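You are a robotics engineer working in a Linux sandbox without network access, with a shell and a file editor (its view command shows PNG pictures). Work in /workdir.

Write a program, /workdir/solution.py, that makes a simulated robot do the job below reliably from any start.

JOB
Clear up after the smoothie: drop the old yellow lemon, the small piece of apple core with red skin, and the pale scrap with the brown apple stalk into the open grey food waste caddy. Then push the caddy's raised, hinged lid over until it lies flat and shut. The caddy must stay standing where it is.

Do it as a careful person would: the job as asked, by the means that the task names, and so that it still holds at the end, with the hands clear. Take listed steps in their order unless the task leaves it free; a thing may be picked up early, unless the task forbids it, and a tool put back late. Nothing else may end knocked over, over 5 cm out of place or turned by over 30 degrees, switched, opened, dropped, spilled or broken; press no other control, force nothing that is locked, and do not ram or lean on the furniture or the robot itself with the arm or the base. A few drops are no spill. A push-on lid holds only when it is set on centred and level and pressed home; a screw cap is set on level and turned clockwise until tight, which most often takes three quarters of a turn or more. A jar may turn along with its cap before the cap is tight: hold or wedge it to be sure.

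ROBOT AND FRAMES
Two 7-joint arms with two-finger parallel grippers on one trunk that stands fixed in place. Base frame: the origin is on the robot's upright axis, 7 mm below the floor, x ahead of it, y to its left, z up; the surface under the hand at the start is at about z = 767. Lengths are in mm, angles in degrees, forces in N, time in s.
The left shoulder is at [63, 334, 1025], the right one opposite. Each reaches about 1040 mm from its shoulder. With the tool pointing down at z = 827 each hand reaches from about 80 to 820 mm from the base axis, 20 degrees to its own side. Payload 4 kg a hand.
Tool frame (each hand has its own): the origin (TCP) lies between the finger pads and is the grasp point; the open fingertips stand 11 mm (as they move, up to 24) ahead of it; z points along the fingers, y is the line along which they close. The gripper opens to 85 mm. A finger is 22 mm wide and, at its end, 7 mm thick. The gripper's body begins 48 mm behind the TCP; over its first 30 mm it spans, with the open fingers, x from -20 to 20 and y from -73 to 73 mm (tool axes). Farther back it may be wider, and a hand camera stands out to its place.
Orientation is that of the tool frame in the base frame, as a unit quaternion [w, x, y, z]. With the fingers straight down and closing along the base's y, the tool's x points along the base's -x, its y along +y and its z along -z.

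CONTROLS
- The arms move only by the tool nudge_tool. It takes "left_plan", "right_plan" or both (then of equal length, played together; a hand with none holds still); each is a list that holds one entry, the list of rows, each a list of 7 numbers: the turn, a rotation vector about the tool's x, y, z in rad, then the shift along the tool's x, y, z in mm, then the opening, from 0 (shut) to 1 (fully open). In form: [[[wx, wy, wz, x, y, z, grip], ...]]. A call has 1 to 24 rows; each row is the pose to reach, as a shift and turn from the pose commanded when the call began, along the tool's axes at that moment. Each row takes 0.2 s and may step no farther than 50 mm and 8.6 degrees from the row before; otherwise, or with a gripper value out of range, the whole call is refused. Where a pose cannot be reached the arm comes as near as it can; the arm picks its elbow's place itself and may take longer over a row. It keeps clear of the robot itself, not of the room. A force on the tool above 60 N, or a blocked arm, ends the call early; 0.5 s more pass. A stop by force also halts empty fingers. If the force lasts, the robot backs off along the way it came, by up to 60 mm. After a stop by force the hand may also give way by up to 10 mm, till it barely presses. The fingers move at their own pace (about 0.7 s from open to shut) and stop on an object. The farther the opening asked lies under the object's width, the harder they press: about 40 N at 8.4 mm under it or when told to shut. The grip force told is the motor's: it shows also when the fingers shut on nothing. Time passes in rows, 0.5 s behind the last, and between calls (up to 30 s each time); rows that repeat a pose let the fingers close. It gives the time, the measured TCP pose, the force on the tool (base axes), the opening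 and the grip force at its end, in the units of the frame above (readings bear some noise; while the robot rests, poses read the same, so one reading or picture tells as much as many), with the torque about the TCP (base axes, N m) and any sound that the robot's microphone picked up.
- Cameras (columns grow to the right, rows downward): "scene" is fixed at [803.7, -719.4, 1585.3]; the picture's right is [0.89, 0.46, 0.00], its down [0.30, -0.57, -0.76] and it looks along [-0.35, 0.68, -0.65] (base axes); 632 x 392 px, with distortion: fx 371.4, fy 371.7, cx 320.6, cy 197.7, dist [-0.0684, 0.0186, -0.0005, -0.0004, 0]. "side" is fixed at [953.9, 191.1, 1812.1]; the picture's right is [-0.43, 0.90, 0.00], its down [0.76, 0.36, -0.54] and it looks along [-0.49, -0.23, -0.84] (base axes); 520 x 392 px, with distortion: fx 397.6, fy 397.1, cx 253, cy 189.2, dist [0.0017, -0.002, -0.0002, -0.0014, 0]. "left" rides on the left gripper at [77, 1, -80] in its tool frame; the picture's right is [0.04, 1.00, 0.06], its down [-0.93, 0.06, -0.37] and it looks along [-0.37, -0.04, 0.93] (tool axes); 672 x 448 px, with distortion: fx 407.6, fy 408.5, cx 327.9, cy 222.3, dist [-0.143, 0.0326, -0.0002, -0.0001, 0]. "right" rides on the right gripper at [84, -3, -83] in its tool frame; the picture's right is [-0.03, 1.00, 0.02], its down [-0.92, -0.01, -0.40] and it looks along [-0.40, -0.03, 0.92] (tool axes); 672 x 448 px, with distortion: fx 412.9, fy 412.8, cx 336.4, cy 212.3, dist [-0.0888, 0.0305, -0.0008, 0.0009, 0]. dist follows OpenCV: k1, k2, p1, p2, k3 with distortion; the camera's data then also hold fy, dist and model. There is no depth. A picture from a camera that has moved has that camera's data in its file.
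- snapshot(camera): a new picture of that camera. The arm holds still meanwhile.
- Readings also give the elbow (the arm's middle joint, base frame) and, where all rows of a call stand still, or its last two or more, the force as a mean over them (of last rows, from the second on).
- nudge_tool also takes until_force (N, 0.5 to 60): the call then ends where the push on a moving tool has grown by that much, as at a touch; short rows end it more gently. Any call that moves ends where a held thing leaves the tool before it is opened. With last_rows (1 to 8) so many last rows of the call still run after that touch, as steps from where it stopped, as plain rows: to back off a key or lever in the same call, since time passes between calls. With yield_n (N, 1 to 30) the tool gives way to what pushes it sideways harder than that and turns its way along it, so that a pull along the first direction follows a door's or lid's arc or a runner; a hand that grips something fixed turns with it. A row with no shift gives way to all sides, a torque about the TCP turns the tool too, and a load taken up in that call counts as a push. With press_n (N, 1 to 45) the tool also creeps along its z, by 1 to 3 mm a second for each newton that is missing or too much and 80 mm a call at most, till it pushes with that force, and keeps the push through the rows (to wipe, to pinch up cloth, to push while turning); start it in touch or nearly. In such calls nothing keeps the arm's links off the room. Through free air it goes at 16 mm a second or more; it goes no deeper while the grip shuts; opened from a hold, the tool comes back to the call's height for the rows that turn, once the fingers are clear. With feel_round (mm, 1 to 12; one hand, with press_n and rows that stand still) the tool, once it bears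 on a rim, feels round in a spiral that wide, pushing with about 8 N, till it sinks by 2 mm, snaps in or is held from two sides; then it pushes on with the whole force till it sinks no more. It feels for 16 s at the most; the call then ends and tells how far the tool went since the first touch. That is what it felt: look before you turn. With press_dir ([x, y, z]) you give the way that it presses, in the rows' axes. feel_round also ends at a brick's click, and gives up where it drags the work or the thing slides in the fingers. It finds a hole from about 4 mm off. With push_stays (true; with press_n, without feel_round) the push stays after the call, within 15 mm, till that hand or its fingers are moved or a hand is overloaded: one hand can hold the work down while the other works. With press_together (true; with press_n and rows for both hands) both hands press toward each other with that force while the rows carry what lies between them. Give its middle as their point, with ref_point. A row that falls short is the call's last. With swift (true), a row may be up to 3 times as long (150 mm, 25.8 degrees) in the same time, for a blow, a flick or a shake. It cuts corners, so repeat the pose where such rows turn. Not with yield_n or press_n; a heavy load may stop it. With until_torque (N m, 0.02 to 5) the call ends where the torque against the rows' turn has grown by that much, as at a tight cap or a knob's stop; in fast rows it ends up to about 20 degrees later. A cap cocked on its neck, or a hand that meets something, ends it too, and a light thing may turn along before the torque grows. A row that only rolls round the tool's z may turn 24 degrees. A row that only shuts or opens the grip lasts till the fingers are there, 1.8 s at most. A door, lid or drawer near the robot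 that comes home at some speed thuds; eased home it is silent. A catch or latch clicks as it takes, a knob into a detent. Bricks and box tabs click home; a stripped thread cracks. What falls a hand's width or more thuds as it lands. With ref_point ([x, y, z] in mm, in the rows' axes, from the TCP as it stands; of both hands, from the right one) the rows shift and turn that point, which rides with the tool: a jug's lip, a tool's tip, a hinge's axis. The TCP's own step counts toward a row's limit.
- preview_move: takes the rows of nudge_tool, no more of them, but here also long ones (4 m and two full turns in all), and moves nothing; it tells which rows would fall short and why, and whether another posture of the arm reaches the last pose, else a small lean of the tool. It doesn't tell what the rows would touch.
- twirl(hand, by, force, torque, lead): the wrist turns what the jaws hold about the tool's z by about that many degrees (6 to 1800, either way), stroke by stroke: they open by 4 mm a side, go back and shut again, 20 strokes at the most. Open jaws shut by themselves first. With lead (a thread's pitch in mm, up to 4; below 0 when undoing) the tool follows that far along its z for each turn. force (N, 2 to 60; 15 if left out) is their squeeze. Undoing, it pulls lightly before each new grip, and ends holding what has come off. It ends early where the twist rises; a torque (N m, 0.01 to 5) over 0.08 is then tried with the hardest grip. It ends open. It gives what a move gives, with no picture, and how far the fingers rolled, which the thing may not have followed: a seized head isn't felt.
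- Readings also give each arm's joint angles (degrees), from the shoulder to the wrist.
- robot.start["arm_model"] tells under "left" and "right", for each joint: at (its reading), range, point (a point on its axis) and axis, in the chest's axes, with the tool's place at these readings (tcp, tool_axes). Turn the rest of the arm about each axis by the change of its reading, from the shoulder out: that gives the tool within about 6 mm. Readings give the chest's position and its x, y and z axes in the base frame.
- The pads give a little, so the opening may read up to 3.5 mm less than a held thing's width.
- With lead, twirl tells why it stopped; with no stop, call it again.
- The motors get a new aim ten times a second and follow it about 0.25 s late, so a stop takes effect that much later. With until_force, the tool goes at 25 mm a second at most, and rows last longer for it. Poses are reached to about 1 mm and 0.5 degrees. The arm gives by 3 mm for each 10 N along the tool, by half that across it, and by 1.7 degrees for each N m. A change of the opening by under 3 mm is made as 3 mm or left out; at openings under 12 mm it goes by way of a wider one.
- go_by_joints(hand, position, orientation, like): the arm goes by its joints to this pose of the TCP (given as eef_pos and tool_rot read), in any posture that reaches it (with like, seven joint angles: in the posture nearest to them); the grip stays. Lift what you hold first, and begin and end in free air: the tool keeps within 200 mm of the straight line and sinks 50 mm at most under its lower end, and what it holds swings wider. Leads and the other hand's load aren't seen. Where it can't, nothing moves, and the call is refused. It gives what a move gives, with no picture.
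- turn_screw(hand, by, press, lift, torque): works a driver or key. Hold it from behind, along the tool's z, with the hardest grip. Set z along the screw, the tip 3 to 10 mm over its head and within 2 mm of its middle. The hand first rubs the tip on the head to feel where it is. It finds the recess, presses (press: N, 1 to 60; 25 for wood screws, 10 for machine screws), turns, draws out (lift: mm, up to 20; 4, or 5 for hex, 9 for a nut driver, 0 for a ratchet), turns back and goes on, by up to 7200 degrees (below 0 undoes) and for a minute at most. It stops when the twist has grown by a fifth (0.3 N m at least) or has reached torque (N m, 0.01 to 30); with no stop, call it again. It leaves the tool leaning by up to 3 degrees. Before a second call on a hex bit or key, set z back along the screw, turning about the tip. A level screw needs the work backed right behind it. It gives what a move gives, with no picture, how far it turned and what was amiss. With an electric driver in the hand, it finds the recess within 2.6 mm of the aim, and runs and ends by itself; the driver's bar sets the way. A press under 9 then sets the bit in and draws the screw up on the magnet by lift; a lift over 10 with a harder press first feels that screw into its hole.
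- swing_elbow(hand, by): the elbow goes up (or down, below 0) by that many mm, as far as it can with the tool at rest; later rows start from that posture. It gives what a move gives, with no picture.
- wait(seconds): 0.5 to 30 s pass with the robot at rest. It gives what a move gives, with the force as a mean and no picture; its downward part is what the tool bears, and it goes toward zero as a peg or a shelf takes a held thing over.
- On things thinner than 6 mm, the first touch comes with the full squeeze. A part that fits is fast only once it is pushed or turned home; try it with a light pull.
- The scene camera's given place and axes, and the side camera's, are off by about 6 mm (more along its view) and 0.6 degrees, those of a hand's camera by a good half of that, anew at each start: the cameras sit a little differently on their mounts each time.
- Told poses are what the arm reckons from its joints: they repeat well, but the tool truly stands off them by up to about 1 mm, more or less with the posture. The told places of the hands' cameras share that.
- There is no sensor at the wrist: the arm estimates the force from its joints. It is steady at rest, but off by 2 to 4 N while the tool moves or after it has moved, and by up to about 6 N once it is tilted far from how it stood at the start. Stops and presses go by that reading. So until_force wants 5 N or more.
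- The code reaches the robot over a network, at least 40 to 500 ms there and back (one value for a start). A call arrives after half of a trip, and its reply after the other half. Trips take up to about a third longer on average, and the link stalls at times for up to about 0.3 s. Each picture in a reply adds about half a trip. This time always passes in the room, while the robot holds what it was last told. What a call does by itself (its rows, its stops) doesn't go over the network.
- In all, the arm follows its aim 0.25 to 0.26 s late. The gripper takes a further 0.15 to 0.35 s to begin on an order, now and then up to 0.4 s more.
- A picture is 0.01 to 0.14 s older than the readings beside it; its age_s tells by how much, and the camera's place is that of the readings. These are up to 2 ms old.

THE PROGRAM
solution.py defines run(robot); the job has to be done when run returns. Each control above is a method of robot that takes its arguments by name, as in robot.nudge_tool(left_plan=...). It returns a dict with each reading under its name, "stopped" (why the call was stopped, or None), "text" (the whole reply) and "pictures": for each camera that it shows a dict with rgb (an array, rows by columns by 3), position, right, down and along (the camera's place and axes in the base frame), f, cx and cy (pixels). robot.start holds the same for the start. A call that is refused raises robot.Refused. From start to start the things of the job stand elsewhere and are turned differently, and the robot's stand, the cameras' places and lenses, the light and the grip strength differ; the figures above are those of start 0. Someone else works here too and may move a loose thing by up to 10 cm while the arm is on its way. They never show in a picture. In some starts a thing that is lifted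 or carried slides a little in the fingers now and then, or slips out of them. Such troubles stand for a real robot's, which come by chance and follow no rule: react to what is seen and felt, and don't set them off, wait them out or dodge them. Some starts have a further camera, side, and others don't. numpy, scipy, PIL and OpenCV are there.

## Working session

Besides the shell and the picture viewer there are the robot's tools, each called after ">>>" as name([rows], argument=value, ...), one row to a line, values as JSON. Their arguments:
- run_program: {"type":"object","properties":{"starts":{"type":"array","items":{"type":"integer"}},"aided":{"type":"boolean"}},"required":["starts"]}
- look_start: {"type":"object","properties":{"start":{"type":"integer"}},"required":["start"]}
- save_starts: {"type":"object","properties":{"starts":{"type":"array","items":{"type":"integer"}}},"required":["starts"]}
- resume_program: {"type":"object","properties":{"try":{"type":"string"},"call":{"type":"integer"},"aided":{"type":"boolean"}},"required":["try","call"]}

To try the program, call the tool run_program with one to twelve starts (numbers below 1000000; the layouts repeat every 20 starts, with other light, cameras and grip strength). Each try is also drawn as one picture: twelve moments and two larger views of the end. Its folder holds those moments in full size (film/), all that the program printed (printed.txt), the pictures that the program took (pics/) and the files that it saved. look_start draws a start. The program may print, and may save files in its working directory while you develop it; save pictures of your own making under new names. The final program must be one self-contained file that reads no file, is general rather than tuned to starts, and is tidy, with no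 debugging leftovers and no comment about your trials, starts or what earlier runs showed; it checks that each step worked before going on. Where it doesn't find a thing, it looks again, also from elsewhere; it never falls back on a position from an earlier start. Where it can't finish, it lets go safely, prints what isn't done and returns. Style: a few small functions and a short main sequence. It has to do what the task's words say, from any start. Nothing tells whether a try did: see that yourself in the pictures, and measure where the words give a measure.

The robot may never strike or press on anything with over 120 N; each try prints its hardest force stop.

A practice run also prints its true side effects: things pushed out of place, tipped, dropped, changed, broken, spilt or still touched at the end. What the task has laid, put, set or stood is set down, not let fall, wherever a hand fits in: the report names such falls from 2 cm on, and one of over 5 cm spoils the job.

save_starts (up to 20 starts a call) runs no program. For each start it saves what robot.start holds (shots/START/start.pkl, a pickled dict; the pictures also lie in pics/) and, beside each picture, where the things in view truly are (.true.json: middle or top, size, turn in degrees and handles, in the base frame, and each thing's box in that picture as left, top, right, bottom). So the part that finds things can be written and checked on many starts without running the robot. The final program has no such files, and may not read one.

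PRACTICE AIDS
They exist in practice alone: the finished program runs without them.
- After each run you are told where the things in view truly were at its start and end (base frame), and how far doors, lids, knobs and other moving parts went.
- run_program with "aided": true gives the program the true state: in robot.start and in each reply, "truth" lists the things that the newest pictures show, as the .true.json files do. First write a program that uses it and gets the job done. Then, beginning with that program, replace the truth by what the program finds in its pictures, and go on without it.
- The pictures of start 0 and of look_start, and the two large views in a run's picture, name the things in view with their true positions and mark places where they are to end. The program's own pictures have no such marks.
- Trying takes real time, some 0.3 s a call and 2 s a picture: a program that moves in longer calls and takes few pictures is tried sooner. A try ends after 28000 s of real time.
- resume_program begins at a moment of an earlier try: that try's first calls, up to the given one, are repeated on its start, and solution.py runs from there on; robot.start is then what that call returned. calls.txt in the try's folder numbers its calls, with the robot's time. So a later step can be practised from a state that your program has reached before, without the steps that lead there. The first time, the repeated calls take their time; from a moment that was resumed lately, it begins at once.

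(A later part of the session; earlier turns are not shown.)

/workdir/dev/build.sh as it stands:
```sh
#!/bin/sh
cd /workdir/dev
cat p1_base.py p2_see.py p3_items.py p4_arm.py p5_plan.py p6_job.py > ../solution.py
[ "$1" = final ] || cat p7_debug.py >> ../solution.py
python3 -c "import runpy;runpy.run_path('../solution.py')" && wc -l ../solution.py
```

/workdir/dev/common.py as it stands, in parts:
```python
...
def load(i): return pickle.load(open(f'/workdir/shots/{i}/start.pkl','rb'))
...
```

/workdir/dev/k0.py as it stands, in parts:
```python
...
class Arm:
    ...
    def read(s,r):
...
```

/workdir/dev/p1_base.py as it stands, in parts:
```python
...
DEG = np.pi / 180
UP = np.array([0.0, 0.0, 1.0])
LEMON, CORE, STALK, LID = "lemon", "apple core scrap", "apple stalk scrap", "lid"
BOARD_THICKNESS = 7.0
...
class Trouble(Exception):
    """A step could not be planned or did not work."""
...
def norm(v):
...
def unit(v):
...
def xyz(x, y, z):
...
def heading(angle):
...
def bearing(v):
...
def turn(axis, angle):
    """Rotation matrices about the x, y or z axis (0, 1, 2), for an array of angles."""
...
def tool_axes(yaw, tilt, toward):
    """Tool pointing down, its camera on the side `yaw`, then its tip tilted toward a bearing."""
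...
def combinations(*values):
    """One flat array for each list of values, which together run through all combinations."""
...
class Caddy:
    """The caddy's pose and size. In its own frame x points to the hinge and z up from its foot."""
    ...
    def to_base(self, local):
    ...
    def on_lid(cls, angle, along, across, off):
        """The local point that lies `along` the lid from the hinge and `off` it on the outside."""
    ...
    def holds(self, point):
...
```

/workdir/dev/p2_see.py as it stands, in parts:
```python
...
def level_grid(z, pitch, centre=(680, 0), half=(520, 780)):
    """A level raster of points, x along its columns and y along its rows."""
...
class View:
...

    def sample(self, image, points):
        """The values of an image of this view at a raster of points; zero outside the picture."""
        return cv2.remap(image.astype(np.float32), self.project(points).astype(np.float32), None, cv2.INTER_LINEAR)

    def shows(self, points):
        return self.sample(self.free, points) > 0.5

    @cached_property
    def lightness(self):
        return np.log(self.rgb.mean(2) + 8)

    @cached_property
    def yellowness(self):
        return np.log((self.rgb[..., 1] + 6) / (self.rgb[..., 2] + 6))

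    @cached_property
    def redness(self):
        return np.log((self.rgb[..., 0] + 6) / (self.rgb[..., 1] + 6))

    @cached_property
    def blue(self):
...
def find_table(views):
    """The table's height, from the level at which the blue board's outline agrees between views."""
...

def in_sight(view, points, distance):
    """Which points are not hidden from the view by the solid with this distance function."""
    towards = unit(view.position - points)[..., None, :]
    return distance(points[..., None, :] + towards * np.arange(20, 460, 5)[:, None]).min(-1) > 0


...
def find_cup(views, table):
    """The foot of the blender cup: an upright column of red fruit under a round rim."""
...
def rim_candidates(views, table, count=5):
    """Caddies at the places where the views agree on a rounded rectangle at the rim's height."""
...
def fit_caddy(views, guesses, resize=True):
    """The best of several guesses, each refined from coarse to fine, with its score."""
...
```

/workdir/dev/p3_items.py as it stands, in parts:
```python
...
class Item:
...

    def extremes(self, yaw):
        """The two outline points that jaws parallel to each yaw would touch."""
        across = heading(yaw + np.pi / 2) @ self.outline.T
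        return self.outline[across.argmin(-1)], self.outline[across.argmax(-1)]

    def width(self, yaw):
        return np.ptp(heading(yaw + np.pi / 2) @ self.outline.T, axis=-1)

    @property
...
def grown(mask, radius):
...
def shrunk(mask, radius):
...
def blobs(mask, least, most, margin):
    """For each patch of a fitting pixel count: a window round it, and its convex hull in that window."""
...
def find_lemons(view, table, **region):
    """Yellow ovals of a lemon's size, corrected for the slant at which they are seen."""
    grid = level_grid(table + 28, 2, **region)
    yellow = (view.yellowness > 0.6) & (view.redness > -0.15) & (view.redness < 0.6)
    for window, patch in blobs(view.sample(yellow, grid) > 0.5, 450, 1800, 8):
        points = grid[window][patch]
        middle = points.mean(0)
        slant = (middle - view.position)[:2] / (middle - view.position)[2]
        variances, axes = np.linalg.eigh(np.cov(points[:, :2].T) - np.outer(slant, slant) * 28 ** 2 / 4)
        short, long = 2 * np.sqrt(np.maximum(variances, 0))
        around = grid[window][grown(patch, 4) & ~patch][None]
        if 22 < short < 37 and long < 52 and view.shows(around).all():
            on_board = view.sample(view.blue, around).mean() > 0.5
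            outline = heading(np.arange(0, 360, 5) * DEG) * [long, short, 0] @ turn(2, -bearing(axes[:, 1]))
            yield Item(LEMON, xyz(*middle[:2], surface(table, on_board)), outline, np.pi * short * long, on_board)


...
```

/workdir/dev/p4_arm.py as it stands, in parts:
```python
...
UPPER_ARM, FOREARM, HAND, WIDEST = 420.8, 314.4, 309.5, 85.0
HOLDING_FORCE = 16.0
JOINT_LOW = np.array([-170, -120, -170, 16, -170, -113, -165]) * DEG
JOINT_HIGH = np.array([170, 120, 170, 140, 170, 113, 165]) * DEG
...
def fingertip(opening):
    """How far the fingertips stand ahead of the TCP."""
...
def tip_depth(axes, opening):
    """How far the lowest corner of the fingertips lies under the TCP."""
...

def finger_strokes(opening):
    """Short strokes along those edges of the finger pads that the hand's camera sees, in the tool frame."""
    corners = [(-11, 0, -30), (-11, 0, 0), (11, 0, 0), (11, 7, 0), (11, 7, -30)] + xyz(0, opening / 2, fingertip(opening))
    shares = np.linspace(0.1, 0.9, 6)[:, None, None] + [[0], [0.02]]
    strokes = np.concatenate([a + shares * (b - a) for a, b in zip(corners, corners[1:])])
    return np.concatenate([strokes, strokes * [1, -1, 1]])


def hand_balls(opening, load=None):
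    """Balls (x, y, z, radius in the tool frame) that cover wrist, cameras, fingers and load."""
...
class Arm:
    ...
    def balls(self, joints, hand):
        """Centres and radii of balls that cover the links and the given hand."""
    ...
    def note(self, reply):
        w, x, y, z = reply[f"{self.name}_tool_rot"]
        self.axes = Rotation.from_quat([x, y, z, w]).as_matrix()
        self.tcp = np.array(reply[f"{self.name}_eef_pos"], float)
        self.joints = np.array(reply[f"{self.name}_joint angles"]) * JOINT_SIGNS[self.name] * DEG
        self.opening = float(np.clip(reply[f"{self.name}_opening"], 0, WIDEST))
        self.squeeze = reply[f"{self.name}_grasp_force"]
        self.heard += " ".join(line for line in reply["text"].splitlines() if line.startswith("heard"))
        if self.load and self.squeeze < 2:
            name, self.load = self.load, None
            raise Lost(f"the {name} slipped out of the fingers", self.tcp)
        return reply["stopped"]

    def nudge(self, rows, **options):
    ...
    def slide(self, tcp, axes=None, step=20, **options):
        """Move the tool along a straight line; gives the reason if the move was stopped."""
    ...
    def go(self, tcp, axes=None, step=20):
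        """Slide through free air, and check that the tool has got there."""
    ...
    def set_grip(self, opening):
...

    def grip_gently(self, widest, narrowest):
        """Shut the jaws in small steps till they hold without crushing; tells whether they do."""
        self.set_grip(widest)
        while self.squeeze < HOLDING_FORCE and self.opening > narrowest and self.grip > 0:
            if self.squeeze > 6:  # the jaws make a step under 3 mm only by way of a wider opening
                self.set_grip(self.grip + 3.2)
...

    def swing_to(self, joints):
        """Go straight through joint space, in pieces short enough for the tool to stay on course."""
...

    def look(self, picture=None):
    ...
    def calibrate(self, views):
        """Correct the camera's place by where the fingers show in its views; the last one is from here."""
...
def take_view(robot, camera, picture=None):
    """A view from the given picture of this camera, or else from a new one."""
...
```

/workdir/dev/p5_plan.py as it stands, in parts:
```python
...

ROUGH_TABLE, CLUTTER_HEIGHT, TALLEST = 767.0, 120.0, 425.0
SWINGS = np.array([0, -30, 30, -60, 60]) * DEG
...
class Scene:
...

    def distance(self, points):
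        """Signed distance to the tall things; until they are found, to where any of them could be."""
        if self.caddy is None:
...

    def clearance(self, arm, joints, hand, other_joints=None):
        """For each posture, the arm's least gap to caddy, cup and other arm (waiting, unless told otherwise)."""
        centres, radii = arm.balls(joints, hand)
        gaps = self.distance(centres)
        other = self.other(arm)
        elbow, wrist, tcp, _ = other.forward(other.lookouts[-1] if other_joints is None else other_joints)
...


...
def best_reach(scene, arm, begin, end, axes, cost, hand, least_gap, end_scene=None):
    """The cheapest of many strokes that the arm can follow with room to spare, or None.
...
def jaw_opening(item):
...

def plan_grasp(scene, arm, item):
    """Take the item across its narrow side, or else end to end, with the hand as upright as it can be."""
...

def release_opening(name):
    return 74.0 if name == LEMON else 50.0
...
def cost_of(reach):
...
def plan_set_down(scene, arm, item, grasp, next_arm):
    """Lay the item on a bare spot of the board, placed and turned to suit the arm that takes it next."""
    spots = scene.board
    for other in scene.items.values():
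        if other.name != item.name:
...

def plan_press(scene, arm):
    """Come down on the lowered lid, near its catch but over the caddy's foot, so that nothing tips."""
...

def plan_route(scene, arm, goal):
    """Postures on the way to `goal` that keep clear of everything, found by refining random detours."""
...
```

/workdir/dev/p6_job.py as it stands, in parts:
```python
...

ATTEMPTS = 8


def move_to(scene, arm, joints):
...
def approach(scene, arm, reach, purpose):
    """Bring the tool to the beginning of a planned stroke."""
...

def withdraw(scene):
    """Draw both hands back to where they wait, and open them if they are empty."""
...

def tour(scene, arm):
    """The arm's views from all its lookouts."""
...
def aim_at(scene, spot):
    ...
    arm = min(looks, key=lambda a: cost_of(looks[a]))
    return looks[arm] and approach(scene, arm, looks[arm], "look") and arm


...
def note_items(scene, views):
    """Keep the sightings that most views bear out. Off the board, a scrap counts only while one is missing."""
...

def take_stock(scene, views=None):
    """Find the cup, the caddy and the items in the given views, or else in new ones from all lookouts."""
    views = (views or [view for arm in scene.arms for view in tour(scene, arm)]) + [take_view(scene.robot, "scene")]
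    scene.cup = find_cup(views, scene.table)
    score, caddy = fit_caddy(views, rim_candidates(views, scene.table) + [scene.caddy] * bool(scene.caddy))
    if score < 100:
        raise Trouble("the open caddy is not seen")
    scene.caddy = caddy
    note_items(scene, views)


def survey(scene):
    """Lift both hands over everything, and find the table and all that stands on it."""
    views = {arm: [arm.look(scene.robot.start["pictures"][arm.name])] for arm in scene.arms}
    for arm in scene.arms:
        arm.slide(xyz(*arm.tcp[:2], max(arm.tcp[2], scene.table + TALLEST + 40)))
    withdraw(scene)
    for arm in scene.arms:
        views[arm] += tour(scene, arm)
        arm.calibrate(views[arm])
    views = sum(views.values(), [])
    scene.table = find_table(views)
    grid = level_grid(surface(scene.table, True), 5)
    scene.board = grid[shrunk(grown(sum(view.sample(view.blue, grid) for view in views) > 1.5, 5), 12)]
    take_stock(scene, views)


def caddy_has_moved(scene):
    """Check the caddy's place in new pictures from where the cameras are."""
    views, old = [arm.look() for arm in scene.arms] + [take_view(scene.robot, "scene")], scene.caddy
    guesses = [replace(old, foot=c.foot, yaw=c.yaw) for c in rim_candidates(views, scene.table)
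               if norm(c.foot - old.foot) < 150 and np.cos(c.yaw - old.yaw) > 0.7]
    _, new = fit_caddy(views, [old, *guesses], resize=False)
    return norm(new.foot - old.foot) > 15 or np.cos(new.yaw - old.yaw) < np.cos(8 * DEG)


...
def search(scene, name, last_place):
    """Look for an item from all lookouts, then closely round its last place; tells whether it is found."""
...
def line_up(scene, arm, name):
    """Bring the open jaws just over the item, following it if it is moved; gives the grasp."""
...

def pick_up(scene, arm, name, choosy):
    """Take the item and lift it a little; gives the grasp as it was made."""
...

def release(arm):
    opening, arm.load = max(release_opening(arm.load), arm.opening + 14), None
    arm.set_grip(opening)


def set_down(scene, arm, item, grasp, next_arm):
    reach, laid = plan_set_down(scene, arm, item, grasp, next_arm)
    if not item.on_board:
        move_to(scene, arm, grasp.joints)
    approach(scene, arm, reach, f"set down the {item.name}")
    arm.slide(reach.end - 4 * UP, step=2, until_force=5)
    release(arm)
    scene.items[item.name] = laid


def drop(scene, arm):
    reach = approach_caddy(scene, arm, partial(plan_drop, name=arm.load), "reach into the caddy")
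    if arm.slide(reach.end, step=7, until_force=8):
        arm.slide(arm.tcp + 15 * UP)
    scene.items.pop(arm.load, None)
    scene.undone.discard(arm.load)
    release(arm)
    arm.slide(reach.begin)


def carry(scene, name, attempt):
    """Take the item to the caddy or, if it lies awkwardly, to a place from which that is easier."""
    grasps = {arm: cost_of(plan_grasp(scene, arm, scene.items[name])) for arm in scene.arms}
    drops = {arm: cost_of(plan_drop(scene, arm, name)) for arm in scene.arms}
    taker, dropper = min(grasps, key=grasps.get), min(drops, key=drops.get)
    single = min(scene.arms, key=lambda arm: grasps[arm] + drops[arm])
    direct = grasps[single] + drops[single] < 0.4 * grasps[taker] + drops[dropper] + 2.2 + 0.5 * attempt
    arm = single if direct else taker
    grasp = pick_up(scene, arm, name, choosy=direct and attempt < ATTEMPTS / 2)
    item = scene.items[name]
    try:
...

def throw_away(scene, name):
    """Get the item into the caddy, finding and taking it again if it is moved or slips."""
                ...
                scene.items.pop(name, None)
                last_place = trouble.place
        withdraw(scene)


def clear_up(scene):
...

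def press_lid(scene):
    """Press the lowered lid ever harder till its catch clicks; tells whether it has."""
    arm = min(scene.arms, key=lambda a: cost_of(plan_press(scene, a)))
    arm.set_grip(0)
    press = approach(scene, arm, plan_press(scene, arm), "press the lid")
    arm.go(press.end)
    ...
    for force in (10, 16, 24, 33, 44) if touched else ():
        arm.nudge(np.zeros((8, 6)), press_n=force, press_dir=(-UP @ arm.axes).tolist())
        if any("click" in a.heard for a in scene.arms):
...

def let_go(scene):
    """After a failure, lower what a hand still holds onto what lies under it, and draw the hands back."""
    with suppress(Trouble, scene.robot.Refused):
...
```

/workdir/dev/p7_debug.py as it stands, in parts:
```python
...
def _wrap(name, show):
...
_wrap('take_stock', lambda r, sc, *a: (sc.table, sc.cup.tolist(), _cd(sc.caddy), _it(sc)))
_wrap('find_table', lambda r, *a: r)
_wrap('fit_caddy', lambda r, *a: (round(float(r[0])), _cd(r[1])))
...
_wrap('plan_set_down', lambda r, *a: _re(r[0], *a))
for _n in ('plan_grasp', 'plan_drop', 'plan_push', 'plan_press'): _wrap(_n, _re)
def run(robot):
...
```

```bash
cd /workdir/dev && mkdir -p bak1 && cp p*.py bak1/ && cat > ed.py <<'E'
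def sub(f, old, new):
    s = open('/workdir/dev/' + f).read()
    assert s.count(old) == 1, (f, s.count(old), old[:60])
    open('/workdir/dev/' + f, 'w').write(s.replace(old, new))
def between(f, start, end, new):
    s = open('/workdir/dev/' + f).read()
    assert s.count(start) == 1, (f, s.count(start), start)
    i = s.index(start); j = s.index(end, i + 1) if end else len(s)
    open('/workdir/dev/' + f, 'w').write(s[:i] + new + s[j:])
E
cat > e1.py <<'E'
from ed import *
sub('p2_see.py', '''    @cached_property
    def edges(self):''', '''    @cached_property
    def yellow(self):
        return (self.yellowness > 0.6) & (self.redness > -0.15) & (self.redness < 0.6)

    @cached_property
    def edges(self):''')
between('p3_items.py', '    yellow = (view.yellowness', '        variances, axes', '''    for window, patch in blobs(view.sample(view.yellow, grid) > 0.5, 450, 1800, 8):
        points = grid[window][patch]
        middle = np.average(points, 0, norm(points - view.position) ** -4)
        slant = (middle - view.position)[:2] / (middle - view.position)[2]
''')
sub('p4_arm.py', 'HOLDING_FORCE = 16.0\n', 'FIRM_HOLD, SOFT_HOLD = 16.0, 3.7\n')
sub('p4_arm.py', '''        if self.load and self.squeeze < 2:
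''', '''        if self.load and self.squeeze < 2 and not (self.load == LEMON and self.sees_lemon_held()):
''')
between('p4_arm.py', '    def grip_gently', '    def swing_to', '''    def rest(self, seconds):
        self.nudge(np.zeros((5 * seconds, 6)))

    def grip_firmly(self, narrowest):
        """Shut the jaws in their smallest steps till they hold without crushing; tells whether they do."""
        while self.squeeze < FIRM_HOLD and self.opening > narrowest and self.grip > 0:
            self.set_grip(self.grip - 3.2)
        return self.squeeze >= FIRM_HOLD and self.opening > narrowest

    def grip_softly(self, width):
        """Creep onto a soft thing till the jaws hold it with a few newtons; tells whether they do.

        The jaws make no step under 3 mm, so each closer aim is approached anew from a wider opening.
        """
        aim = width + 3
        for depth in np.linspace(1.1, 2, 24):
            for wider in (7, 2.3, 0):
                self.set_grip(aim + wider)
            if self.squeeze > SOFT_HOLD:
                self.rest(2)
            if self.squeeze > SOFT_HOLD or aim < width - 9:
                break
            aim = min(aim, self.opening + 0.24 * self.squeeze - depth)
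        return self.squeeze > 0.7 * SOFT_HOLD

    def sees_lemon_held(self):
        view = self.look()
        return view.sample(view.yellow, self.tcp + level_grid(0, 3, (4, 0), (9, 15)) @ self.axes.T).mean() > 0.6

''')
sub('p5_plan.py', 'ROUGH_TABLE, CLUTTER_HEIGHT, TALLEST = 767.0, 120.0, 425.0', 'ROUGH_TABLE, CLUTTER_HEIGHT, TALLEST, TRUNK_FRONT = 767.0, 120.0, 425.0, 140.0')
sub('p5_plan.py', '''"""For each posture, the arm's least gap to caddy, cup and other arm (waiting, unless told otherwise)."""
        centres, radii = arm.balls(joints, hand)
        gaps = self.distance(centres)
''', '''"""For each posture, the least gap to caddy, cup, trunk and other arm (waiting, unless told otherwise)."""
        centres, radii = arm.balls(joints, hand)
        gaps = self.distance(centres)
        gaps[..., -len(hand):] = np.minimum(gaps, centres[..., 0] - TRUNK_FRONT)[..., -len(hand):]
''')
between('p5_plan.py', 'def plan_grasp', 'def release_opening', '''def lemon_grasps(item, axes, askew):
    """TCP places and costs for grasps across the lemon's waist, as deep as the table allows."""
    radius = item.width(item.axis) / 2
    depth = np.minimum((tip_depth(axes, 2 * radius) + 4 - radius) / axes[:, 2, 2], 4)
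    return item.spot + radius * UP + depth[:, None] * axes[..., 2], (askew / 7) ** 2


def scrap_grasps(item, axes, askew, yaw, pitch):
    """TCP places and costs for grasps of a scrap.

    An upright hand is centred on it and takes it across. A tilted one reaches it only with the fingers'
    lowest corner, which goes to its middle and holds the three-cornered core best from end to end.
    """
    cost = (askew / 20) ** 2
    if item.name == CORE:
        across = (askew / 10) ** 2 + np.interp(abs(pitch) / DEG, [10, 25], [0, 3])
        cost = np.minimum(across, 1.5 + ((90 - askew) / 12) ** 2)
    ahead = np.sign(pitch) * np.interp(abs(pitch) / DEG, [0, 10, 20, 35, 50], [-11, -6, -1.5, 1.5, 2.5])
    ahead += (askew > 45) * 1.5 * item.middle(yaw)
    aim = item.spot + heading(yaw) * ahead[:, None] + heading(yaw + np.pi / 2) * item.middle(yaw + np.pi / 2)[:, None]
    return aim - low_corner(axes, 15), cost


def plan_grasp(scene, arm, item):
    """Take the item in a way that suits its shape, with the hand as upright as it can be."""
    rolls = [0, -8, 8, -16, 16, -24, 24] if item.name == LEMON else [0]
    twist, pitch, roll, steep = combinations(np.arange(0, 360, 5) * DEG, np.arange(-30, 63, 3) * DEG,
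                                             np.array(rolls) * DEG, [1, 0])
    yaw, askew = item.axis + twist, np.arcsin(abs(np.sin(twist))) / DEG
    axes = turn(2, yaw) @ turn(1, -pitch) @ turn(0, roll) * [1, -1, -1]
    end, cost = lemon_grasps(item, axes, askew) if item.name == LEMON else scrap_grasps(item, axes, askew, yaw, pitch)
    cost += (pitch / (36 * DEG)) ** 2 + (roll / (18 * DEG)) ** 2 + 0.1 * (1 - steep)
    begin = end + 125 * unit(steep[:, None] * UP - axes[..., 2])
    return best_reach(scene, arm, begin, end, axes, cost, hand_balls(jaw_opening(item)), 7)


''')
between('p5_plan.py', 'def plan_press', 'def plan_route', '''def plan_touch(scene, arm, points):
    """Come down toward one of the points with a corner of the shut fingers, and stop 35 mm short of it."""
    index, yaw, tilt = combinations(np.arange(len(points)), np.arange(0, 360, 10) * DEG, np.arange(0, 50, 4) * DEG)
    axes = tool_axes(yaw, tilt, yaw)
    end = points[index] - low_corner(axes, 0)
    return best_reach(scene, arm, end + 110 * UP, end + 35 * UP, axes, (tilt / (30 * DEG)) ** 2, hand_balls(0), 10)


''')
sub('p4_arm.py', '''def finger_strokes(opening):''', '''def low_corner(axes, opening):
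    """The way from the TCP to the lowest point between the fingertips."""
    return fingertip(opening) * axes[..., 2] - 11 * np.sign(axes[..., 2, :1].round(3)) * axes[..., 0]


def finger_strokes(opening):''')
between('p3_items.py', '    def extremes', '    def width', '''    def middle(self, yaw):
        """How far, toward each yaw, the middle between the outline's two ends lies from the spot."""
        along = heading(yaw) @ self.outline.T
        return (along.min(-1) + along.max(-1)) / 2

''')
sub('p3_items.py', '''    def width(self, yaw):
''', '''    def width(self, yaw):
        """The width between jaws that are parallel to each yaw."""
''')
f = 'p6_job.py'
between(f, 'def withdraw', 'def tour', '''def release(arm):
    opening, arm.load = max(release_opening(arm.load), arm.opening + 14), None
    arm.set_grip(opening)


def withdraw(scene):
    """Draw both hands back to where they wait, open. What one still holds is first lowered onto what is under it."""
    for arm in sorted(scene.arms, key=lambda a: a.tcp[2]):
        if arm.load:
            start = arm.tcp
            with suppress(Lost):
                arm.slide(xyz(*start[:2], scene.table), until_force=6)
            release(arm)
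            arm.slide(start)
        if arm.tcp[2] < scene.table + 70:
            arm.set_grip(max(arm.grip, 45))
            arm.slide(arm.tcp + 50 * unit(UP - arm.axes[:, 2]))
        move_to(scene, arm, arm.lookouts[-1])
        if arm.grip < WIDEST:
            arm.set_grip(WIDEST)


def touch(scene, points, purpose):
    """Lower the shut fingers of a hand till they touch at one of the points; gives that arm and its stroke."""
    reaches = {arm: plan_touch(scene, arm, points) for arm in scene.arms}
    arm = min(reaches, key=lambda a: cost_of(reaches[a]))
    arm.set_grip(0)
    reach = approach(scene, arm, reaches[arm], purpose)
    arm.go(reach.end)
    if not arm.slide(reach.end - 52 * UP, step=2, until_force=6):
        raise Trouble(f"the fingers met nothing as they tried to {purpose}")
    return arm, reach


''')
sub(f, '''    return looks[arm] and approach(scene, arm, looks[arm], "look") and arm
''', '''    with suppress(Trouble):
        approach(scene, arm, looks[arm], "look")
        return arm
''')
between(f, 'def take_stock', 'def caddy_has_moved', '''def take_stock(scene, views=None):
    """Find board, cup, caddy and items in the given views, or else in new ones from all lookouts."""
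    views = (views or [view for arm in scene.arms for view in tour(scene, arm)]) + [take_view(scene.robot, "scene")]
    score, caddy = fit_caddy(views, rim_candidates(views, scene.table) + [scene.caddy] * bool(scene.caddy))
    if score < 100:
        raise Trouble("the open caddy is not seen")
    scene.caddy, scene.cup, scene.board = caddy, find_cup(views, scene.table), find_board(views, scene.table)
    note_items(scene, views)


def feel_table(scene):
    """Get the table's height exactly, by touching a bare spot of the board."""
    arm, reach = touch(scene, scene.bare_spots()[::13], "feel the board")
    scene.table = scene.caddy.foot[2] = arm.tcp[2] - tip_depth(arm.axes, 0) - BOARD_THICKNESS
    arm.slide(reach.begin)
    withdraw(scene)


def survey(scene):
    """Lift both hands over everything, and find the table and all that stands on it."""
    views = {arm: [arm.look(scene.robot.start["pictures"][arm.name])] for arm in scene.arms}
    for arm in scene.arms:
        arm.slide(xyz(*arm.tcp[:2], max(arm.tcp[2], scene.table + TALLEST + 40)))
    withdraw(scene)
    for arm in scene.arms:
        views[arm] += tour(scene, arm)
        arm.calibrate(views[arm])
    views = sum(views.values(), [])
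    scene.table = find_table(views)
    take_stock(scene, views)
    feel_table(scene)
    take_stock(scene, views)


''')
sub('p2_see.py', '''def in_sight(view''', '''def find_board(views, table):
    """Spots on the board, away from its edge."""
    grid = level_grid(table + BOARD_THICKNESS, 5)
    return grid[shrunk(grown(sum(view.sample(view.blue, grid) for view in views) > 1.5, 5), 12)]


def in_sight(view''')
sub('p5_plan.py', '''    def distance(self, points):
        """Signed distance to the tall''', '''    def bare_spots(self, lifted=None):
        """The spots of the board that no item lies near."""
        spots = self.board
        for item in self.items.values():
            spots = spots[(norm(spots - item.spot) > 75) | (item.name == lifted)]
        return spots

    def distance(self, points):
        """Signed distance to the tall''')
between('p5_plan.py', '''    spots = scene.board
    for other''', '    awkward', '    spots = scene.bare_spots(item.name)\n')
between(f, 'def pick_up', 'def set_down', '''def take_hold(scene, arm, name):
    """Bring the fingers down beside the item and shut them on it; gives the grasp as it was made."""
    grasp = line_up(scene, arm, name)
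    width = scene.items[name].width(bearing(grasp.axes[:, 0]))
    if name == LEMON:
        arm.slide(grasp.end, grasp.axes, step=5, until_force=8)
        held = norm(arm.tcp - grasp.end) < 5 and arm.grip_softly(width)
    else:
        arm.grip = max(width + 18, 34)
        arm.slide(grasp.end + 18 * UP, grasp.axes, step=5, until_force=8)
        arm.slide(grasp.end - 14 * UP, grasp.axes, step=2, until_force=6)
        if held := norm(arm.tcp - grasp.end) < 12:
            arm.set_grip(width + 5)
            held = arm.grip_firmly(NARROWEST[name])
    if not held:
        arm.set_grip(jaw_opening(scene.items[name]))
        raise Trouble(f"the fingers got no good hold of the {name}")
    arm.load = name
    return replace(grasp, end=arm.tcp)


def lift(arm, grasp):
    """Raise the held item a little, let it settle in the fingers, and raise it further."""
    arm.slide(grasp.end + 10 * UP, step=2)
    arm.rest(2)
    if arm.load != LEMON:
        arm.grip_firmly(NARROWEST[arm.load])
    arm.go(grasp.end + 0.25 * (grasp.begin - grasp.end), step=8)


''')
sub(f, 'ATTEMPTS = 8\n', 'ATTEMPTS = 8\nNARROWEST = {CORE: 13.0, STALK: 4.5}\n')
between(f, '    direct = grasps[single]', 'def throw_away', '''    direct = grasps[single] + drops[single] < grasps[taker] + drops[dropper] + 2.2 + 0.5 * attempt
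    arm = single if direct else taker
    grasp = take_hold(scene, arm, name)
    item = scene.items[name]
    try:
        lift(arm, grasp)
        if direct:
            arm.go(grasp.begin)
            drop(scene, arm)
    finally:
        if arm.load:
            set_down(scene, arm, item, grasp, dropper)


''')
sub(f, '''                last_place = trouble.place
''', '''                last_place = trouble.place
                if scene.caddy.holds(last_place):
                    scene.undone.discard(name)
''')
between(f, 'def press_lid', '        arm.nudge(np.zeros((8', '''def press_lid(scene):
    """Press the lowered lid ever harder till its catch clicks, over the caddy's foot so that nothing tips."""
    arm, press = touch(scene, scene.caddy.to_base(Caddy.on_lid(0, [145], 0, 10)), "press the lid")
    for force in (10, 16, 24, 33, 44):
''')
between(f, 'def let_go', 'def run', '')
sub(f, '''        let_go(scene)
''', '''        with suppress(Trouble, robot.Refused):
            withdraw(scene)
''')
sub('p7_debug.py', "'plan_press'", "'plan_touch'")
sub('p7_debug.py', "_wrap('find_table'", "_wrap('feel_table', lambda r, sc: sc.table)\n_wrap('find_table'")
E
python3 e1.py && ./build.sh
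```

```text
1306 ../solution.py
```

```bash
cd /workdir/dev && python3 - <<'E'
from ed import *
sub('p6_job.py','''    arm, reach = touch(scene, scene.bare_spots()[::13], "feel the board")
''','''    spots = scene.bare_spots()
    arm, reach = touch(scene, spots[np.argsort(spots[:, 0])[:400:7]], "feel the board")
''')
sub('p6_job.py','by touching a bare spot of the board','by touching a near, bare spot of the board')
E
./build.sh
```

```text
1307 ../solution.py
```

>>> run_program(starts=[101,104,106,105,108,110])

```text
start 101: the program ran to its end; ended at 438 s after 202 calls; force stops 0; side effects: none; picture: runs/031_start101/film.png
truly, at the start (base frame, mm): apple core scrap middle [688.0, 257.0, 770.0], turned -100.0 degrees; caddy top [614.0, -244.0, 760.0], turned -121.0 degrees; apple stalk scrap middle [732.0, 389.0, 768.0], turned -69.0 degrees; lemon middle [399.0, 321.0, 786.0], turned -13.0 degrees; food waste caddy lid middle [688.0, -287.0, 1021.0], turned to 85.0 degrees (shut 0.0, open 108.0)
truly, at the end (base frame, mm): apple core scrap middle [624.0, -179.0, 767.0], turned 51.0 degrees; apple stalk scrap middle [664.0, -234.0, 765.0], turned -64.0 degrees; lemon middle [599.0, -267.0, 789.0], turned -54.0 degrees; food waste caddy lid middle [613.0, -244.0, 941.0], turned to 2.6 degrees (shut 0.0, open 108.0)
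truly, parts that move: food waste caddy lid turns from 0 (shut) to 108 (open) degrees: 85 at the start, 2.6 to 85 on the way, 2.6 at the end; food waste caddy handle turns from -94 (shut) to 94 (open) degrees: -94 at the start, -94 to -94 on the way, -94 at the end
Traceback (most recent call last):
  File "solution.py", line 1304, in run
    try: _run(_spy)
         ~~~~^^^^^^
  File "solution.py", line 1249, in run
    shut_lid(scene)
    ~~~~~~~~^^^^^^^
  File "solution.py", line 1239, in shut_lid
    press_lid(scene)
    ~~~~~~~~~^^^^^^^
  File "solution.py", line 1224, in press_lid
    arm, press = touch(scene, scene.caddy.to_base(Caddy.on_lid(0, [145], 0, 10)), "press the lid")
                                                  ~~~~~~~~~~~~^^^^^^^^^^^^^^^^^
  File "solution.py", line 120, in on_lid
    return xyz(cls.HALF_X - along * cos + off * sin, across, cls.HEIGHT + 1.5 + along * sin + off * cos)
                            ~~~~~~^~~~~
TypeError: can't multiply sequence by non-int of type 'numpy.float64'

clock 438 real 502 cpu 95 pics 37

start 104: the program ran to its end; ended at 502 s after 215 calls; force stops 0; side effects: none; picture: runs/031_start104/film.png
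truly, at the start (base frame, mm): apple core scrap middle [698.0, 408.0, 780.0], turned 39.0 degrees; apple stalk scrap middle [612.0, 209.0, 779.0], turned 32.0 degrees; lemon middle [292.0, 309.0, 796.0], turned -109.0 degrees; food waste caddy lid middle [485.0, -123.0, 1048.0], turned to 85.0 degrees (shut 0.0, open 108.0); food waste caddy handle middle [485.0, -122.0, 918.0], turned to -94.0 degrees (shut -94.0, open 94.0)
truly, at the end (base frame, mm): apple core scrap middle [585.0, -232.0, 774.0], turned -145.0 degrees; lemon middle [522.0, -179.0, 800.0], turned 44.0 degrees; food waste caddy lid middle [562.0, -172.0, 964.0], turned to 2.5 degrees (shut 0.0, open 108.0); apple piece middle [533.0, 482.0, 941.0], turned -85.0 degrees; apple piece middle [512.0, 452.0, 938.0], turned -80.0 degrees; apple piece middle [554.0, 445.0, 944.0], turned 61.0 degrees; apple piece middle [521.0, 432.0, 933.0], turned 136.0 degrees; raspberry middle [536.0, 432.0, 937.0], turned -179.0 degrees; apple piece middle [554.0, 463.0, 937.0], turned -85.0 degrees; raspberry middle [540.0, 451.0, 930.0], turned -77.0 degrees; raspberry middle [533.0, 467.0, 924.0], turned 62.0 degrees; raspberry middle [526.0, 452.0, 920.0], turned 47.0 degrees
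truly, parts that move: food waste caddy lid turns from 0 (shut) to 108 (open) degrees: 85 at the start, 2.5 to 85 on the way, 2.5 at the end; food waste caddy handle turns from -94 (shut) to 94 (open) degrees: -94 at the start, -94 to -94 on the way, -94 at the end; steel tall-cup rotor turns from 0 (shut) to 360 (open) degrees: -0 at the start, -0 to -0 on the way, -0 at the end
Traceback (most recent call last):
  File "solution.py", line 1304, in run
    try: _run(_spy)
         ~~~~^^^^^^
  File "solution.py", line 1249, in run
    shut_lid(scene)
    ~~~~~~~~^^^^^^^
  File "solution.py", line 1239, in shut_lid
    press_lid(scene)
    ~~~~~~~~~^^^^^^^
  File "solution.py", line 1224, in press_lid
    arm, press = touch(scene, scene.caddy.to_base(Caddy.on_lid(0, [145], 0, 10)), "press the lid")
                                                  ~~~~~~~~~~~~^^^^^^^^^^^^^^^^^
  File "solution.py", line 120, in on_lid
    return xyz(cls.HALF_X - along * cos + off * sin, across, cls.HEIGHT + 1.5 + along * sin + off * cos)
                            ~~~~~~^~~~~
TypeError: can't multiply sequence by non-int of type 'numpy.float64'

clock 502 real 607 cpu 121 pics 39

start 106: the program ran to its end; ended at 605 s after 233 calls; force stops 0; side effects: none; picture: runs/031_start106/film.png
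truly, at the start (base frame, mm): apple core scrap middle [905.0, 43.0, 765.0], turned -128.0 degrees; caddy top [626.0, -340.0, 755.0], turned -19.0 degrees; apple stalk scrap middle [977.0, 121.0, 762.0], turned -76.0 degrees; lemon middle [540.0, -145.0, 778.0], turned -132.0 degrees; food waste caddy lid middle [657.0, -248.0, 1051.0], turned to 85.0 degrees (shut 0.0, open 108.0)
truly, at the end (base frame, mm): apple core scrap middle [600.0, -327.0, 762.0], turned -64.0 degrees; lemon middle [679.0, -375.0, 782.0], turned 94.0 degrees; food waste caddy lid middle [627.0, -341.0, 960.0], turned to 2.3 degrees (shut 0.0, open 108.0)
truly, parts that move: food waste caddy lid turns from 0 (shut) to 108 (open) degrees: 85 at the start, 2.3 to 85 on the way, 2.3 at the end; food waste caddy handle turns from -94 (shut) to 94 (open) degrees: -94 at the start, -94 to -94 on the way, -94 at the end; steel tall-cup rotor turns from 0 (shut) to 360 (open) degrees: -0 at the start, -0 to -0 on the way, -0 at the end
Traceback (most recent call last):
  File "solution.py", line 1304, in run
    try: _run(_spy)
         ~~~~^^^^^^
  File "solution.py", line 1249, in run
    shut_lid(scene)
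    ~~~~~~~~^^^^^^^
  File "solution.py", line 1239, in shut_lid
    press_lid(scene)
    ~~~~~~~~~^^^^^^^
  File "solution.py", line 1224, in press_lid
    arm, press = touch(scene, scene.caddy.to_base(Caddy.on_lid(0, [145], 0, 10)), "press the lid")
                                                  ~~~~~~~~~~~~^^^^^^^^^^^^^^^^^
  File "solution.py", line 120, in on_lid
    return xyz(cls.HALF_X - along * cos + off * sin, across, cls.HEIGHT + 1.5 + along * sin + off * cos)
                            ~~~~~~^~~~~
TypeError: can't multiply sequence by non-int of type 'numpy.float64'

clock 604 real 675 cpu 97 pics 39

start 105: the program ran to its end; ended at 469 s after 203 calls; force stops 0; side effects: none; picture: runs/031_start105/film.png
truly, at the start (base frame, mm): apple core scrap middle [967.0, 180.0, 770.0], turned 29.0 degrees; caddy top [440.0, 4.0, 761.0], turned -95.0 degrees; apple stalk scrap middle [856.0, 275.0, 768.0], turned -75.0 degrees; lemon middle [540.0, 205.0, 787.0], turned 46.0 degrees; food waste caddy lid middle [536.0, -5.0, 1054.0], turned to 85.0 degrees (shut 0.0, open 108.0); food waste caddy handle middle [537.0, -6.0, 916.0], turned to -94.0 degrees (shut -94.0, open 94.0); food waste caddy middle [440.0, 4.0, 854.0], turned -95.0 degrees
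truly, at the end (base frame, mm): apple core scrap middle [452.0, 54.0, 767.0], turned -125.0 degrees; apple stalk scrap middle [410.0, -18.0, 764.0], turned 35.0 degrees; lemon middle [385.0, -49.0, 795.0], turned 80.0 degrees; food waste caddy lid middle [439.0, 3.0, 964.0], turned to 2.4 degrees (shut 0.0, open 108.0)
truly, parts that move: food waste caddy lid turns from 0 (shut) to 108 (open) degrees: 85 at the start, 2.4 to 85 on the way, 2.4 at the end; food waste caddy handle turns from -94 (shut) to 94 (open) degrees: -94 at the start, -94 to -94 on the way, -94 at the end; steel tall-cup rotor turns from 0 (shut) to 360 (open) degrees: -0 at the start, -0 to -0 on the way, -0 at the end
Traceback (most recent call last):
  File "solution.py", line 1304, in run
    try: _run(_spy)
         ~~~~^^^^^^
  File "solution.py", line 1249, in run
    shut_lid(scene)
    ~~~~~~~~^^^^^^^
  File "solution.py", line 1239, in shut_lid
    press_lid(scene)
    ~~~~~~~~~^^^^^^^
  File "solution.py", line 1224, in press_lid
    arm, press = touch(scene, scene.caddy.to_base(Caddy.on_lid(0, [145], 0, 10)), "press the lid")
                                                  ~~~~~~~~~~~~^^^^^^^^^^^^^^^^^
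  File "solution.py", line 120, in on_lid
    return xyz(cls.HALF_X - along * cos + off * sin, across, cls.HEIGHT + 1.5 + along * sin + off * cos)
                            ~~~~~~^~~~~
TypeError: can't multiply sequence by non-int of type 'numpy.float64'

clock 469 real 543 cpu 95 pics 37

start 108: the program ran to its end; ended at 462 s after 196 calls; force stops 0; side effects: none; picture: runs/031_start108/film.png
truly, at the start (base frame, mm): apple core scrap middle [927.0, 97.0, 778.0], turned 46.0 degrees; caddy top [557.0, -342.0, 768.0], turned 33.0 degrees; apple stalk scrap middle [921.0, -80.0, 776.0], turned -53.0 degrees; lemon middle [534.0, 122.0, 794.0], turned 146.0 degrees; food waste caddy lid middle [510.0, -270.0, 1030.0], turned to 85.0 degrees (shut 0.0, open 108.0); food waste caddy handle middle [510.0, -269.0, 907.0], turned to -94.0 degrees (shut -94.0, open 94.0)
truly, at the end (base frame, mm): apple core scrap middle [566.0, -336.0, 785.0], turned -18.0 degrees; apple stalk scrap middle [496.0, -334.0, 772.0], turned -145.0 degrees; lemon middle [608.0, -347.0, 796.0], turned -111.0 degrees; food waste caddy lid middle [557.0, -343.0, 950.0], turned to 2.6 degrees (shut 0.0, open 108.0)
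truly, parts that move: food waste caddy lid turns from 0 (shut) to 108 (open) degrees: 85 at the start, 2.6 to 85 on the way, 2.6 at the end; food waste caddy handle turns from -94 (shut) to 94 (open) degrees: -94 at the start, -94 to -94 on the way, -94 at the end; steel tall-cup rotor turns from 0 (shut) to 360 (open) degrees: -0 at the start, -0 to -0 on the way, -0 at the end
Traceback (most recent call last):
  File "solution.py", line 1304, in run
    try: _run(_spy)
         ~~~~^^^^^^
  File "solution.py", line 1249, in run
    shut_lid(scene)
    ~~~~~~~~^^^^^^^
  File "solution.py", line 1239, in shut_lid
    press_lid(scene)
    ~~~~~~~~~^^^^^^^
  File "solution.py", line 1224, in press_lid
    arm, press = touch(scene, scene.caddy.to_base(Caddy.on_lid(0, [145], 0, 10)), "press the lid")
                                                  ~~~~~~~~~~~~^^^^^^^^^^^^^^^^^
  File "solution.py", line 120, in on_lid
    return xyz(cls.HALF_X - along * cos + off * sin, across, cls.HEIGHT + 1.5 + along * sin + off * cos)
                            ~~~~~~^~~~~
TypeError: can't multiply sequence by non-int of type 'numpy.float64'

clock 462 real 548 cpu 105 pics 37

start 110: the program ran to its end; ended at 502 s after 221 calls; force stops 0; side effects: none; picture: runs/031_start110/film.png
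truly, at the start (base frame, mm): apple core scrap middle [874.0, 143.0, 779.0], turned -76.0 degrees; caddy top [777.0, -239.0, 770.0], turned -6.0 degrees; apple stalk scrap middle [726.0, 166.0, 777.0], turned -46.0 degrees; lemon middle [353.0, 270.0, 793.0], turned -132.0 degrees; food waste caddy lid middle [787.0, -142.0, 1067.0], turned to 85.0 degrees (shut 0.0, open 108.0); apple piece middle [619.0, 359.0, 942.0], turned 59.0 degrees; tall blender cup middle [599.0, 372.0, 885.0], turned 173.0 degrees
truly, at the end (base frame, mm): apple core scrap middle [714.0, -236.0, 776.0], turned 93.0 degrees; apple stalk scrap middle [767.0, -183.0, 773.0], turned -40.0 degrees; lemon middle [840.0, -206.0, 794.0], turned 128.0 degrees; food waste caddy lid middle [778.0, -238.0, 976.0], turned to 2.5 degrees (shut 0.0, open 108.0)
truly, parts that move: food waste caddy lid turns from 0 (shut) to 108 (open) degrees: 85 at the start, 2.5 to 85 on the way, 2.5 at the end; food waste caddy handle turns from -94 (shut) to 94 (open) degrees: -94 at the start, -94 to -94 on the way, -94 at the end; steel tall-cup rotor turns from 0 (shut) to 360 (open) degrees: -0 at the start, -0 to -0 on the way, -0 at the end
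Traceback (most recent call last):
  File "solution.py", line 1304, in run
    try: _run(_spy)
         ~~~~^^^^^^
  File "solution.py", line 1249, in run
    shut_lid(scene)
    ~~~~~~~~^^^^^^^
  File "solution.py", line 1239, in shut_lid
    press_lid(scene)
    ~~~~~~~~~^^^^^^^
  File "solution.py", line 1224, in press_lid
    arm, press = touch(scene, scene.caddy.to_base(Caddy.on_lid(0, [145], 0, 10)), "press the lid")
                                                  ~~~~~~~~~~~~^^^^^^^^^^^^^^^^^
  File "solution.py", line 120, in on_lid
    return xyz(cls.HALF_X - along * cos + off * sin, across, cls.HEIGHT + 1.5 + along * sin + off * cos)
                            ~~~~~~^~~~~
TypeError: can't multiply sequence by non-int of type 'numpy.float64'

clock 502 real 595 cpu 100 pics 39
```

```bash
cd /workdir/dev && python3 - <<'E'
from ed import *
sub('p6_job.py','scene.caddy.to_base(Caddy.on_lid(0, [145], 0, 10))','scene.caddy.to_base([Caddy.on_lid(0, 145, 0, 10)])')
E
./build.sh; cat > sm.py <<'E'
"""compact summary of runs: python3 sm.py 031"""
import sys,re,glob,pickle
G=pickle.load(open('/workdir/dev/gt.pkl','rb'))
for d in sorted(glob.glob(f'/workdir/runs/{sys.argv[1]}*')):
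    L=open(d+'/log.txt').read().split('\n'); n=int(d.split('start')[1]); out=[]; hold=[]; last=''
    out.append('tab %s>%.1f (%.0f)'%([l for l in L if '# find_table' in l][0].split()[-1],float(([l for l in L if '# feel_table' in l] or ['0'])[0].split()[-1]),G[n%20][0][4]))
    rounds=0; peak=0; tilt=''
    for l in L:
        m=re.search(r"plan_grasp \('(.)\w+', \('([\d.]+)', 'tilt', (\d+)",l)
        if m: tilt='c%.1f t%s'%(float(m[2]),m[3])
        m=re.match(r'(\d+) (.) (\S+) \[.*\] o ([\d.-]+) ([\d.]+)(.*)',l)
        if not m: continue
        w,o,f=m[3],float(m[4]),float(m[5])
        if 'take_hold>grip_' in w:
            if not rounds: gt=m[2]+' '+tilt
            rounds+=1; peak=max(peak,f); hold=[(o,f)]
        elif rounds and not w.startswith('take_hold') and 'release' not in w and 'withdraw' not in w: hold.append((o,f)); last=w.split('>')[0]
        elif rounds:
            out.append('[%s n%d pk%.0f o%.1f>%.1f F%.1f>%.1f %s]'%(gt,rounds,peak,hold[0][0],hold[-1][0],hold[0][1],hold[-1][1],last)); rounds=peak=0; last=''
        if m[6].strip() and not (('take_hold'==w or 'touch' in w or w=='set_down') and 'changed by' in m[6]) and 'heard' not in m[6][:8] and w!='press_lid': out.append('\n     !'+m[1]+' '+w+m[6][:70]+'\n    ')
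    print(d.split('/')[-1],' '.join(out),'refused',sum('REFUSED' in l for l in L),'maxdq',max(int(x) for x in re.findall(r' dq(\d+)','\n'.join(L))),'press',sum(' press_lid [' in l for l in L)-1,'stock',sum('# take_stock' in l for l in L))
E
python3 sm.py 031
```

```text
1307 ../solution.py
031_start101 tab 764.0>756.7 (757) [r c0.2 t8 n25 pk6 o56.4>56.4 F5.6>3.9 drop] 
     !233 take_hold>grip_firmly>set_grip stopped in row 2 (left hand): the held thing left the tool; the comma
     [l c0.0 t0 n3 pk33 o20.5>19.2 F33.3>18.5 drop] [l c0.1 t0 n3 pk52 o8.7>8.7 F52.2>52.3 drop] refused 0 maxdq 18 press -1 stock 3
031_start104 tab 767.0>767.9 (767) [r c0.0 t0 n13 pk4 o57.2>57.2 F4.2>3.8 drop] [l c0.0 t0 n3 pk38 o20.0>19.6 F37.8>36.8 set_down] [r c2.5 t18 n3 pk29 o19.6>19.6 F29.3>28.6 drop] [r c0.4 t21 n3 pk44 o9.2>8.8 F43.6>43.3 drop] refused 0 maxdq 13 press -1 stock 3
031_start105 tab 759.5>756.6 (757) [l c0.1 t6 n16 pk5 o59.7>59.1 F4.6>4.3 drop] [l c3.3 t42 n5 pk17 o23.1>23.1 F16.6>15.4 drop] [l c0.4 t21 n3 pk61 o7.5>7.5 F61.0>60.2 drop] refused 0 maxdq 13 press -1 stock 3
031_start106 tab 754.5>750.0 (751) [r c1.1 t28 n22 pk4 o52.8>52.8 F4.4>3.9 drop] [r c2.9 t42 n5 pk19 o22.5>22.5 F18.9>18.2 drop] [l c2.5 t51 n4 pk36 o8.5>8.5 F36.0>36.2 set_down] [r c0.4 t21 n3 pk19 o8.5>8.5 F19.2>18.7 drop] refused 0 maxdq 24 press -1 stock 3
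031_start108 tab 762.5>764.7 (764) [r c0.0 t0 n19 pk6 o59.2>59.2 F5.5>4.9 drop] [r c4.2 t54 n6 pk29 o25.0>24.0 F29.2>24.2 drop] [r c1.5 t39 n3 pk22 o9.3>9.3 F21.9>21.0 drop] refused 0 maxdq 18 press -1 stock 3
031_start110 tab 770.5>764.8 (765) [r c0.0 t0 n16 pk5 o53.6>53.6 F5.1>4.7 drop] [l c3.1 t21 n3 pk26 o22.0>21.6 F26.4>23.3 set_down] [r c0.2 t9 n3 pk30 o21.6>21.6 F30.0>29.3 drop] 
     !358 take_hold>grip_firmly>set_grip stopped in row 2 (right hand): the held thing left the tool; the comm
     [r c0.6 t27 n3 pk32 o9.2>9.2 F31.8>31.6 drop] refused 0 maxdq 23 press -1 stock 3
```

```bash
cd /workdir/dev && for s in 101 104 105; do ./lg 031_start$s 1 9999 120 | awk '/sight_near \(.talk/{f=1} f && /sight_near \(|take_hold>set_grip|grip_firmly/' | tail -5;  ./lg 031_start$s 1 9999 120 | grep "touch>set_grip"; done; grep -h "dq[12][0-9]" ../runs/031*/log.txt | cut -c1-110 | sort -t q -k2 | tail -12
```

```text
   # sight_near ('talk scrap', [741.5, 391.4, 763.7], 224, 'axis', -3, 'w 10.2')
295 l take_hold>set_grip [742.2, 391.6, 788.0]  f [-2, 2, 6] o 16.1 0.1
297 l take_hold>grip_firmly>set_grip [741.0, 391.9, 788.2]  f [-3, 2, 6] o 12.4 0.7
299 l take_hold>grip_firmly>set_grip [741.5, 391.6, 788.1]  f [-3, 2, 6] o 9.3 2.8
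300 l take_hold>grip_firmly>set_grip [741.5, 391.4, 788.1]  f [-2, 2, 6] o 8.7 52.2
75 l survey>feel_table>touch>set_grip [400.2, 539.7, 1339.9]  f [-2, 4, 4] o 0.0 69.0
   # sight_near ('talk scrap', [606.0, 231.5, 774.9], 202, 'axis', -88, 'w 9.2')
360 r take_hold>set_grip [606.6, 232.4, 801.4]  f [0, 2, 2] o 15.2 0.0
362 r take_hold>grip_firmly>set_grip [606.8, 230.7, 801.5]  f [1, 0, 2] o 10.4 0.5
364 r take_hold>grip_firmly>set_grip [606.3, 230.9, 801.5]  f [1, -2, 2] o 9.2 6.0
365 r take_hold>grip_firmly>set_grip [606.8, 231.1, 801.5]  f [1, -1, 2] o 9.2 43.6
77 l survey>feel_table>touch>set_grip [400.1, 540.1, 1339.9]  f [2, -2, 2] o 0.0 40.7
   # sight_near ('talk scrap', [868.3, 278.2, 763.6], 185, 'axis', -8, 'w 9.9')
322 l take_hold>set_grip [869.3, 278.6, 790.0]  f [1, -1, -1] o 15.3 0.4
324 l take_hold>grip_firmly>set_grip [869.1, 278.5, 790.0]  f [0, -2, 0] o 11.1 0.0
325 l take_hold>grip_firmly>set_grip [869.1, 278.7, 789.9]  f [0, -1, 0] o 8.7 8.6
326 l take_hold>grip_firmly>set_grip [869.1, 278.7, 790.0]  f [0, -1, 0] o 7.5 61.0
77 l survey>feel_table>touch>set_grip [400.1, 539.6, 1340.4]  f [0, 0, -4] o 0.0 75.1
48 r survey>tour>move_to [427.0, -392.2, 1292.1] dq13 f [-1, -2, 0] o 85.1 0.0
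498 l take_stock>tour>move_to [430.7, 393.7, 1296.9] dq13 f [0, 2, 0] o 85.2 0.1
35 l survey>tour>move_to [430.5, 394.6, 1296.8] dq13 f [0, 3, 0] o 85.2 0.1
395 r take_stock>tour>move_to [427.7, -391.0, 1291.7] dq13 f [1, -1, -1] o 85.1 0.0
5 l survey>withdraw>move_to [394.4, 351.3, 1320.0] dq13 f [1, -1, 1] o 85.2 0.0
60 r survey>tour>move_to [429.8, -339.5, 1304.7] dq17 f [-1, -1, 0] o 85.2 0.0
410 l take_stock>tour>move_to [425.7, 337.9, 1297.0] dq18 f [-1, -1, 0] o 85.2 0.1
23 l survey>tour>move_to [429.6, 339.1, 1300.5] dq18 f [-1, 3, 2] o 85.2 0.2
347 l take_stock>tour>move_to [428.2, 338.2, 1299.1] dq18 f [-2, 2, 1] o 85.2 0.1
28 l survey>tour>move_to [426.4, 337.5, 1295.4] dq18 f [0, 0, 2] o 85.1 0.1
32 r survey>withdraw>move_to [532.8, -475.8, 1350.6] dq23 f [-2, 2, 1] o 85.2 0.0
25 r survey>withdraw>move_to [381.2, -406.0, 1285.5] dq24 f [-1, 3, 0] o 85.2 0.0
```

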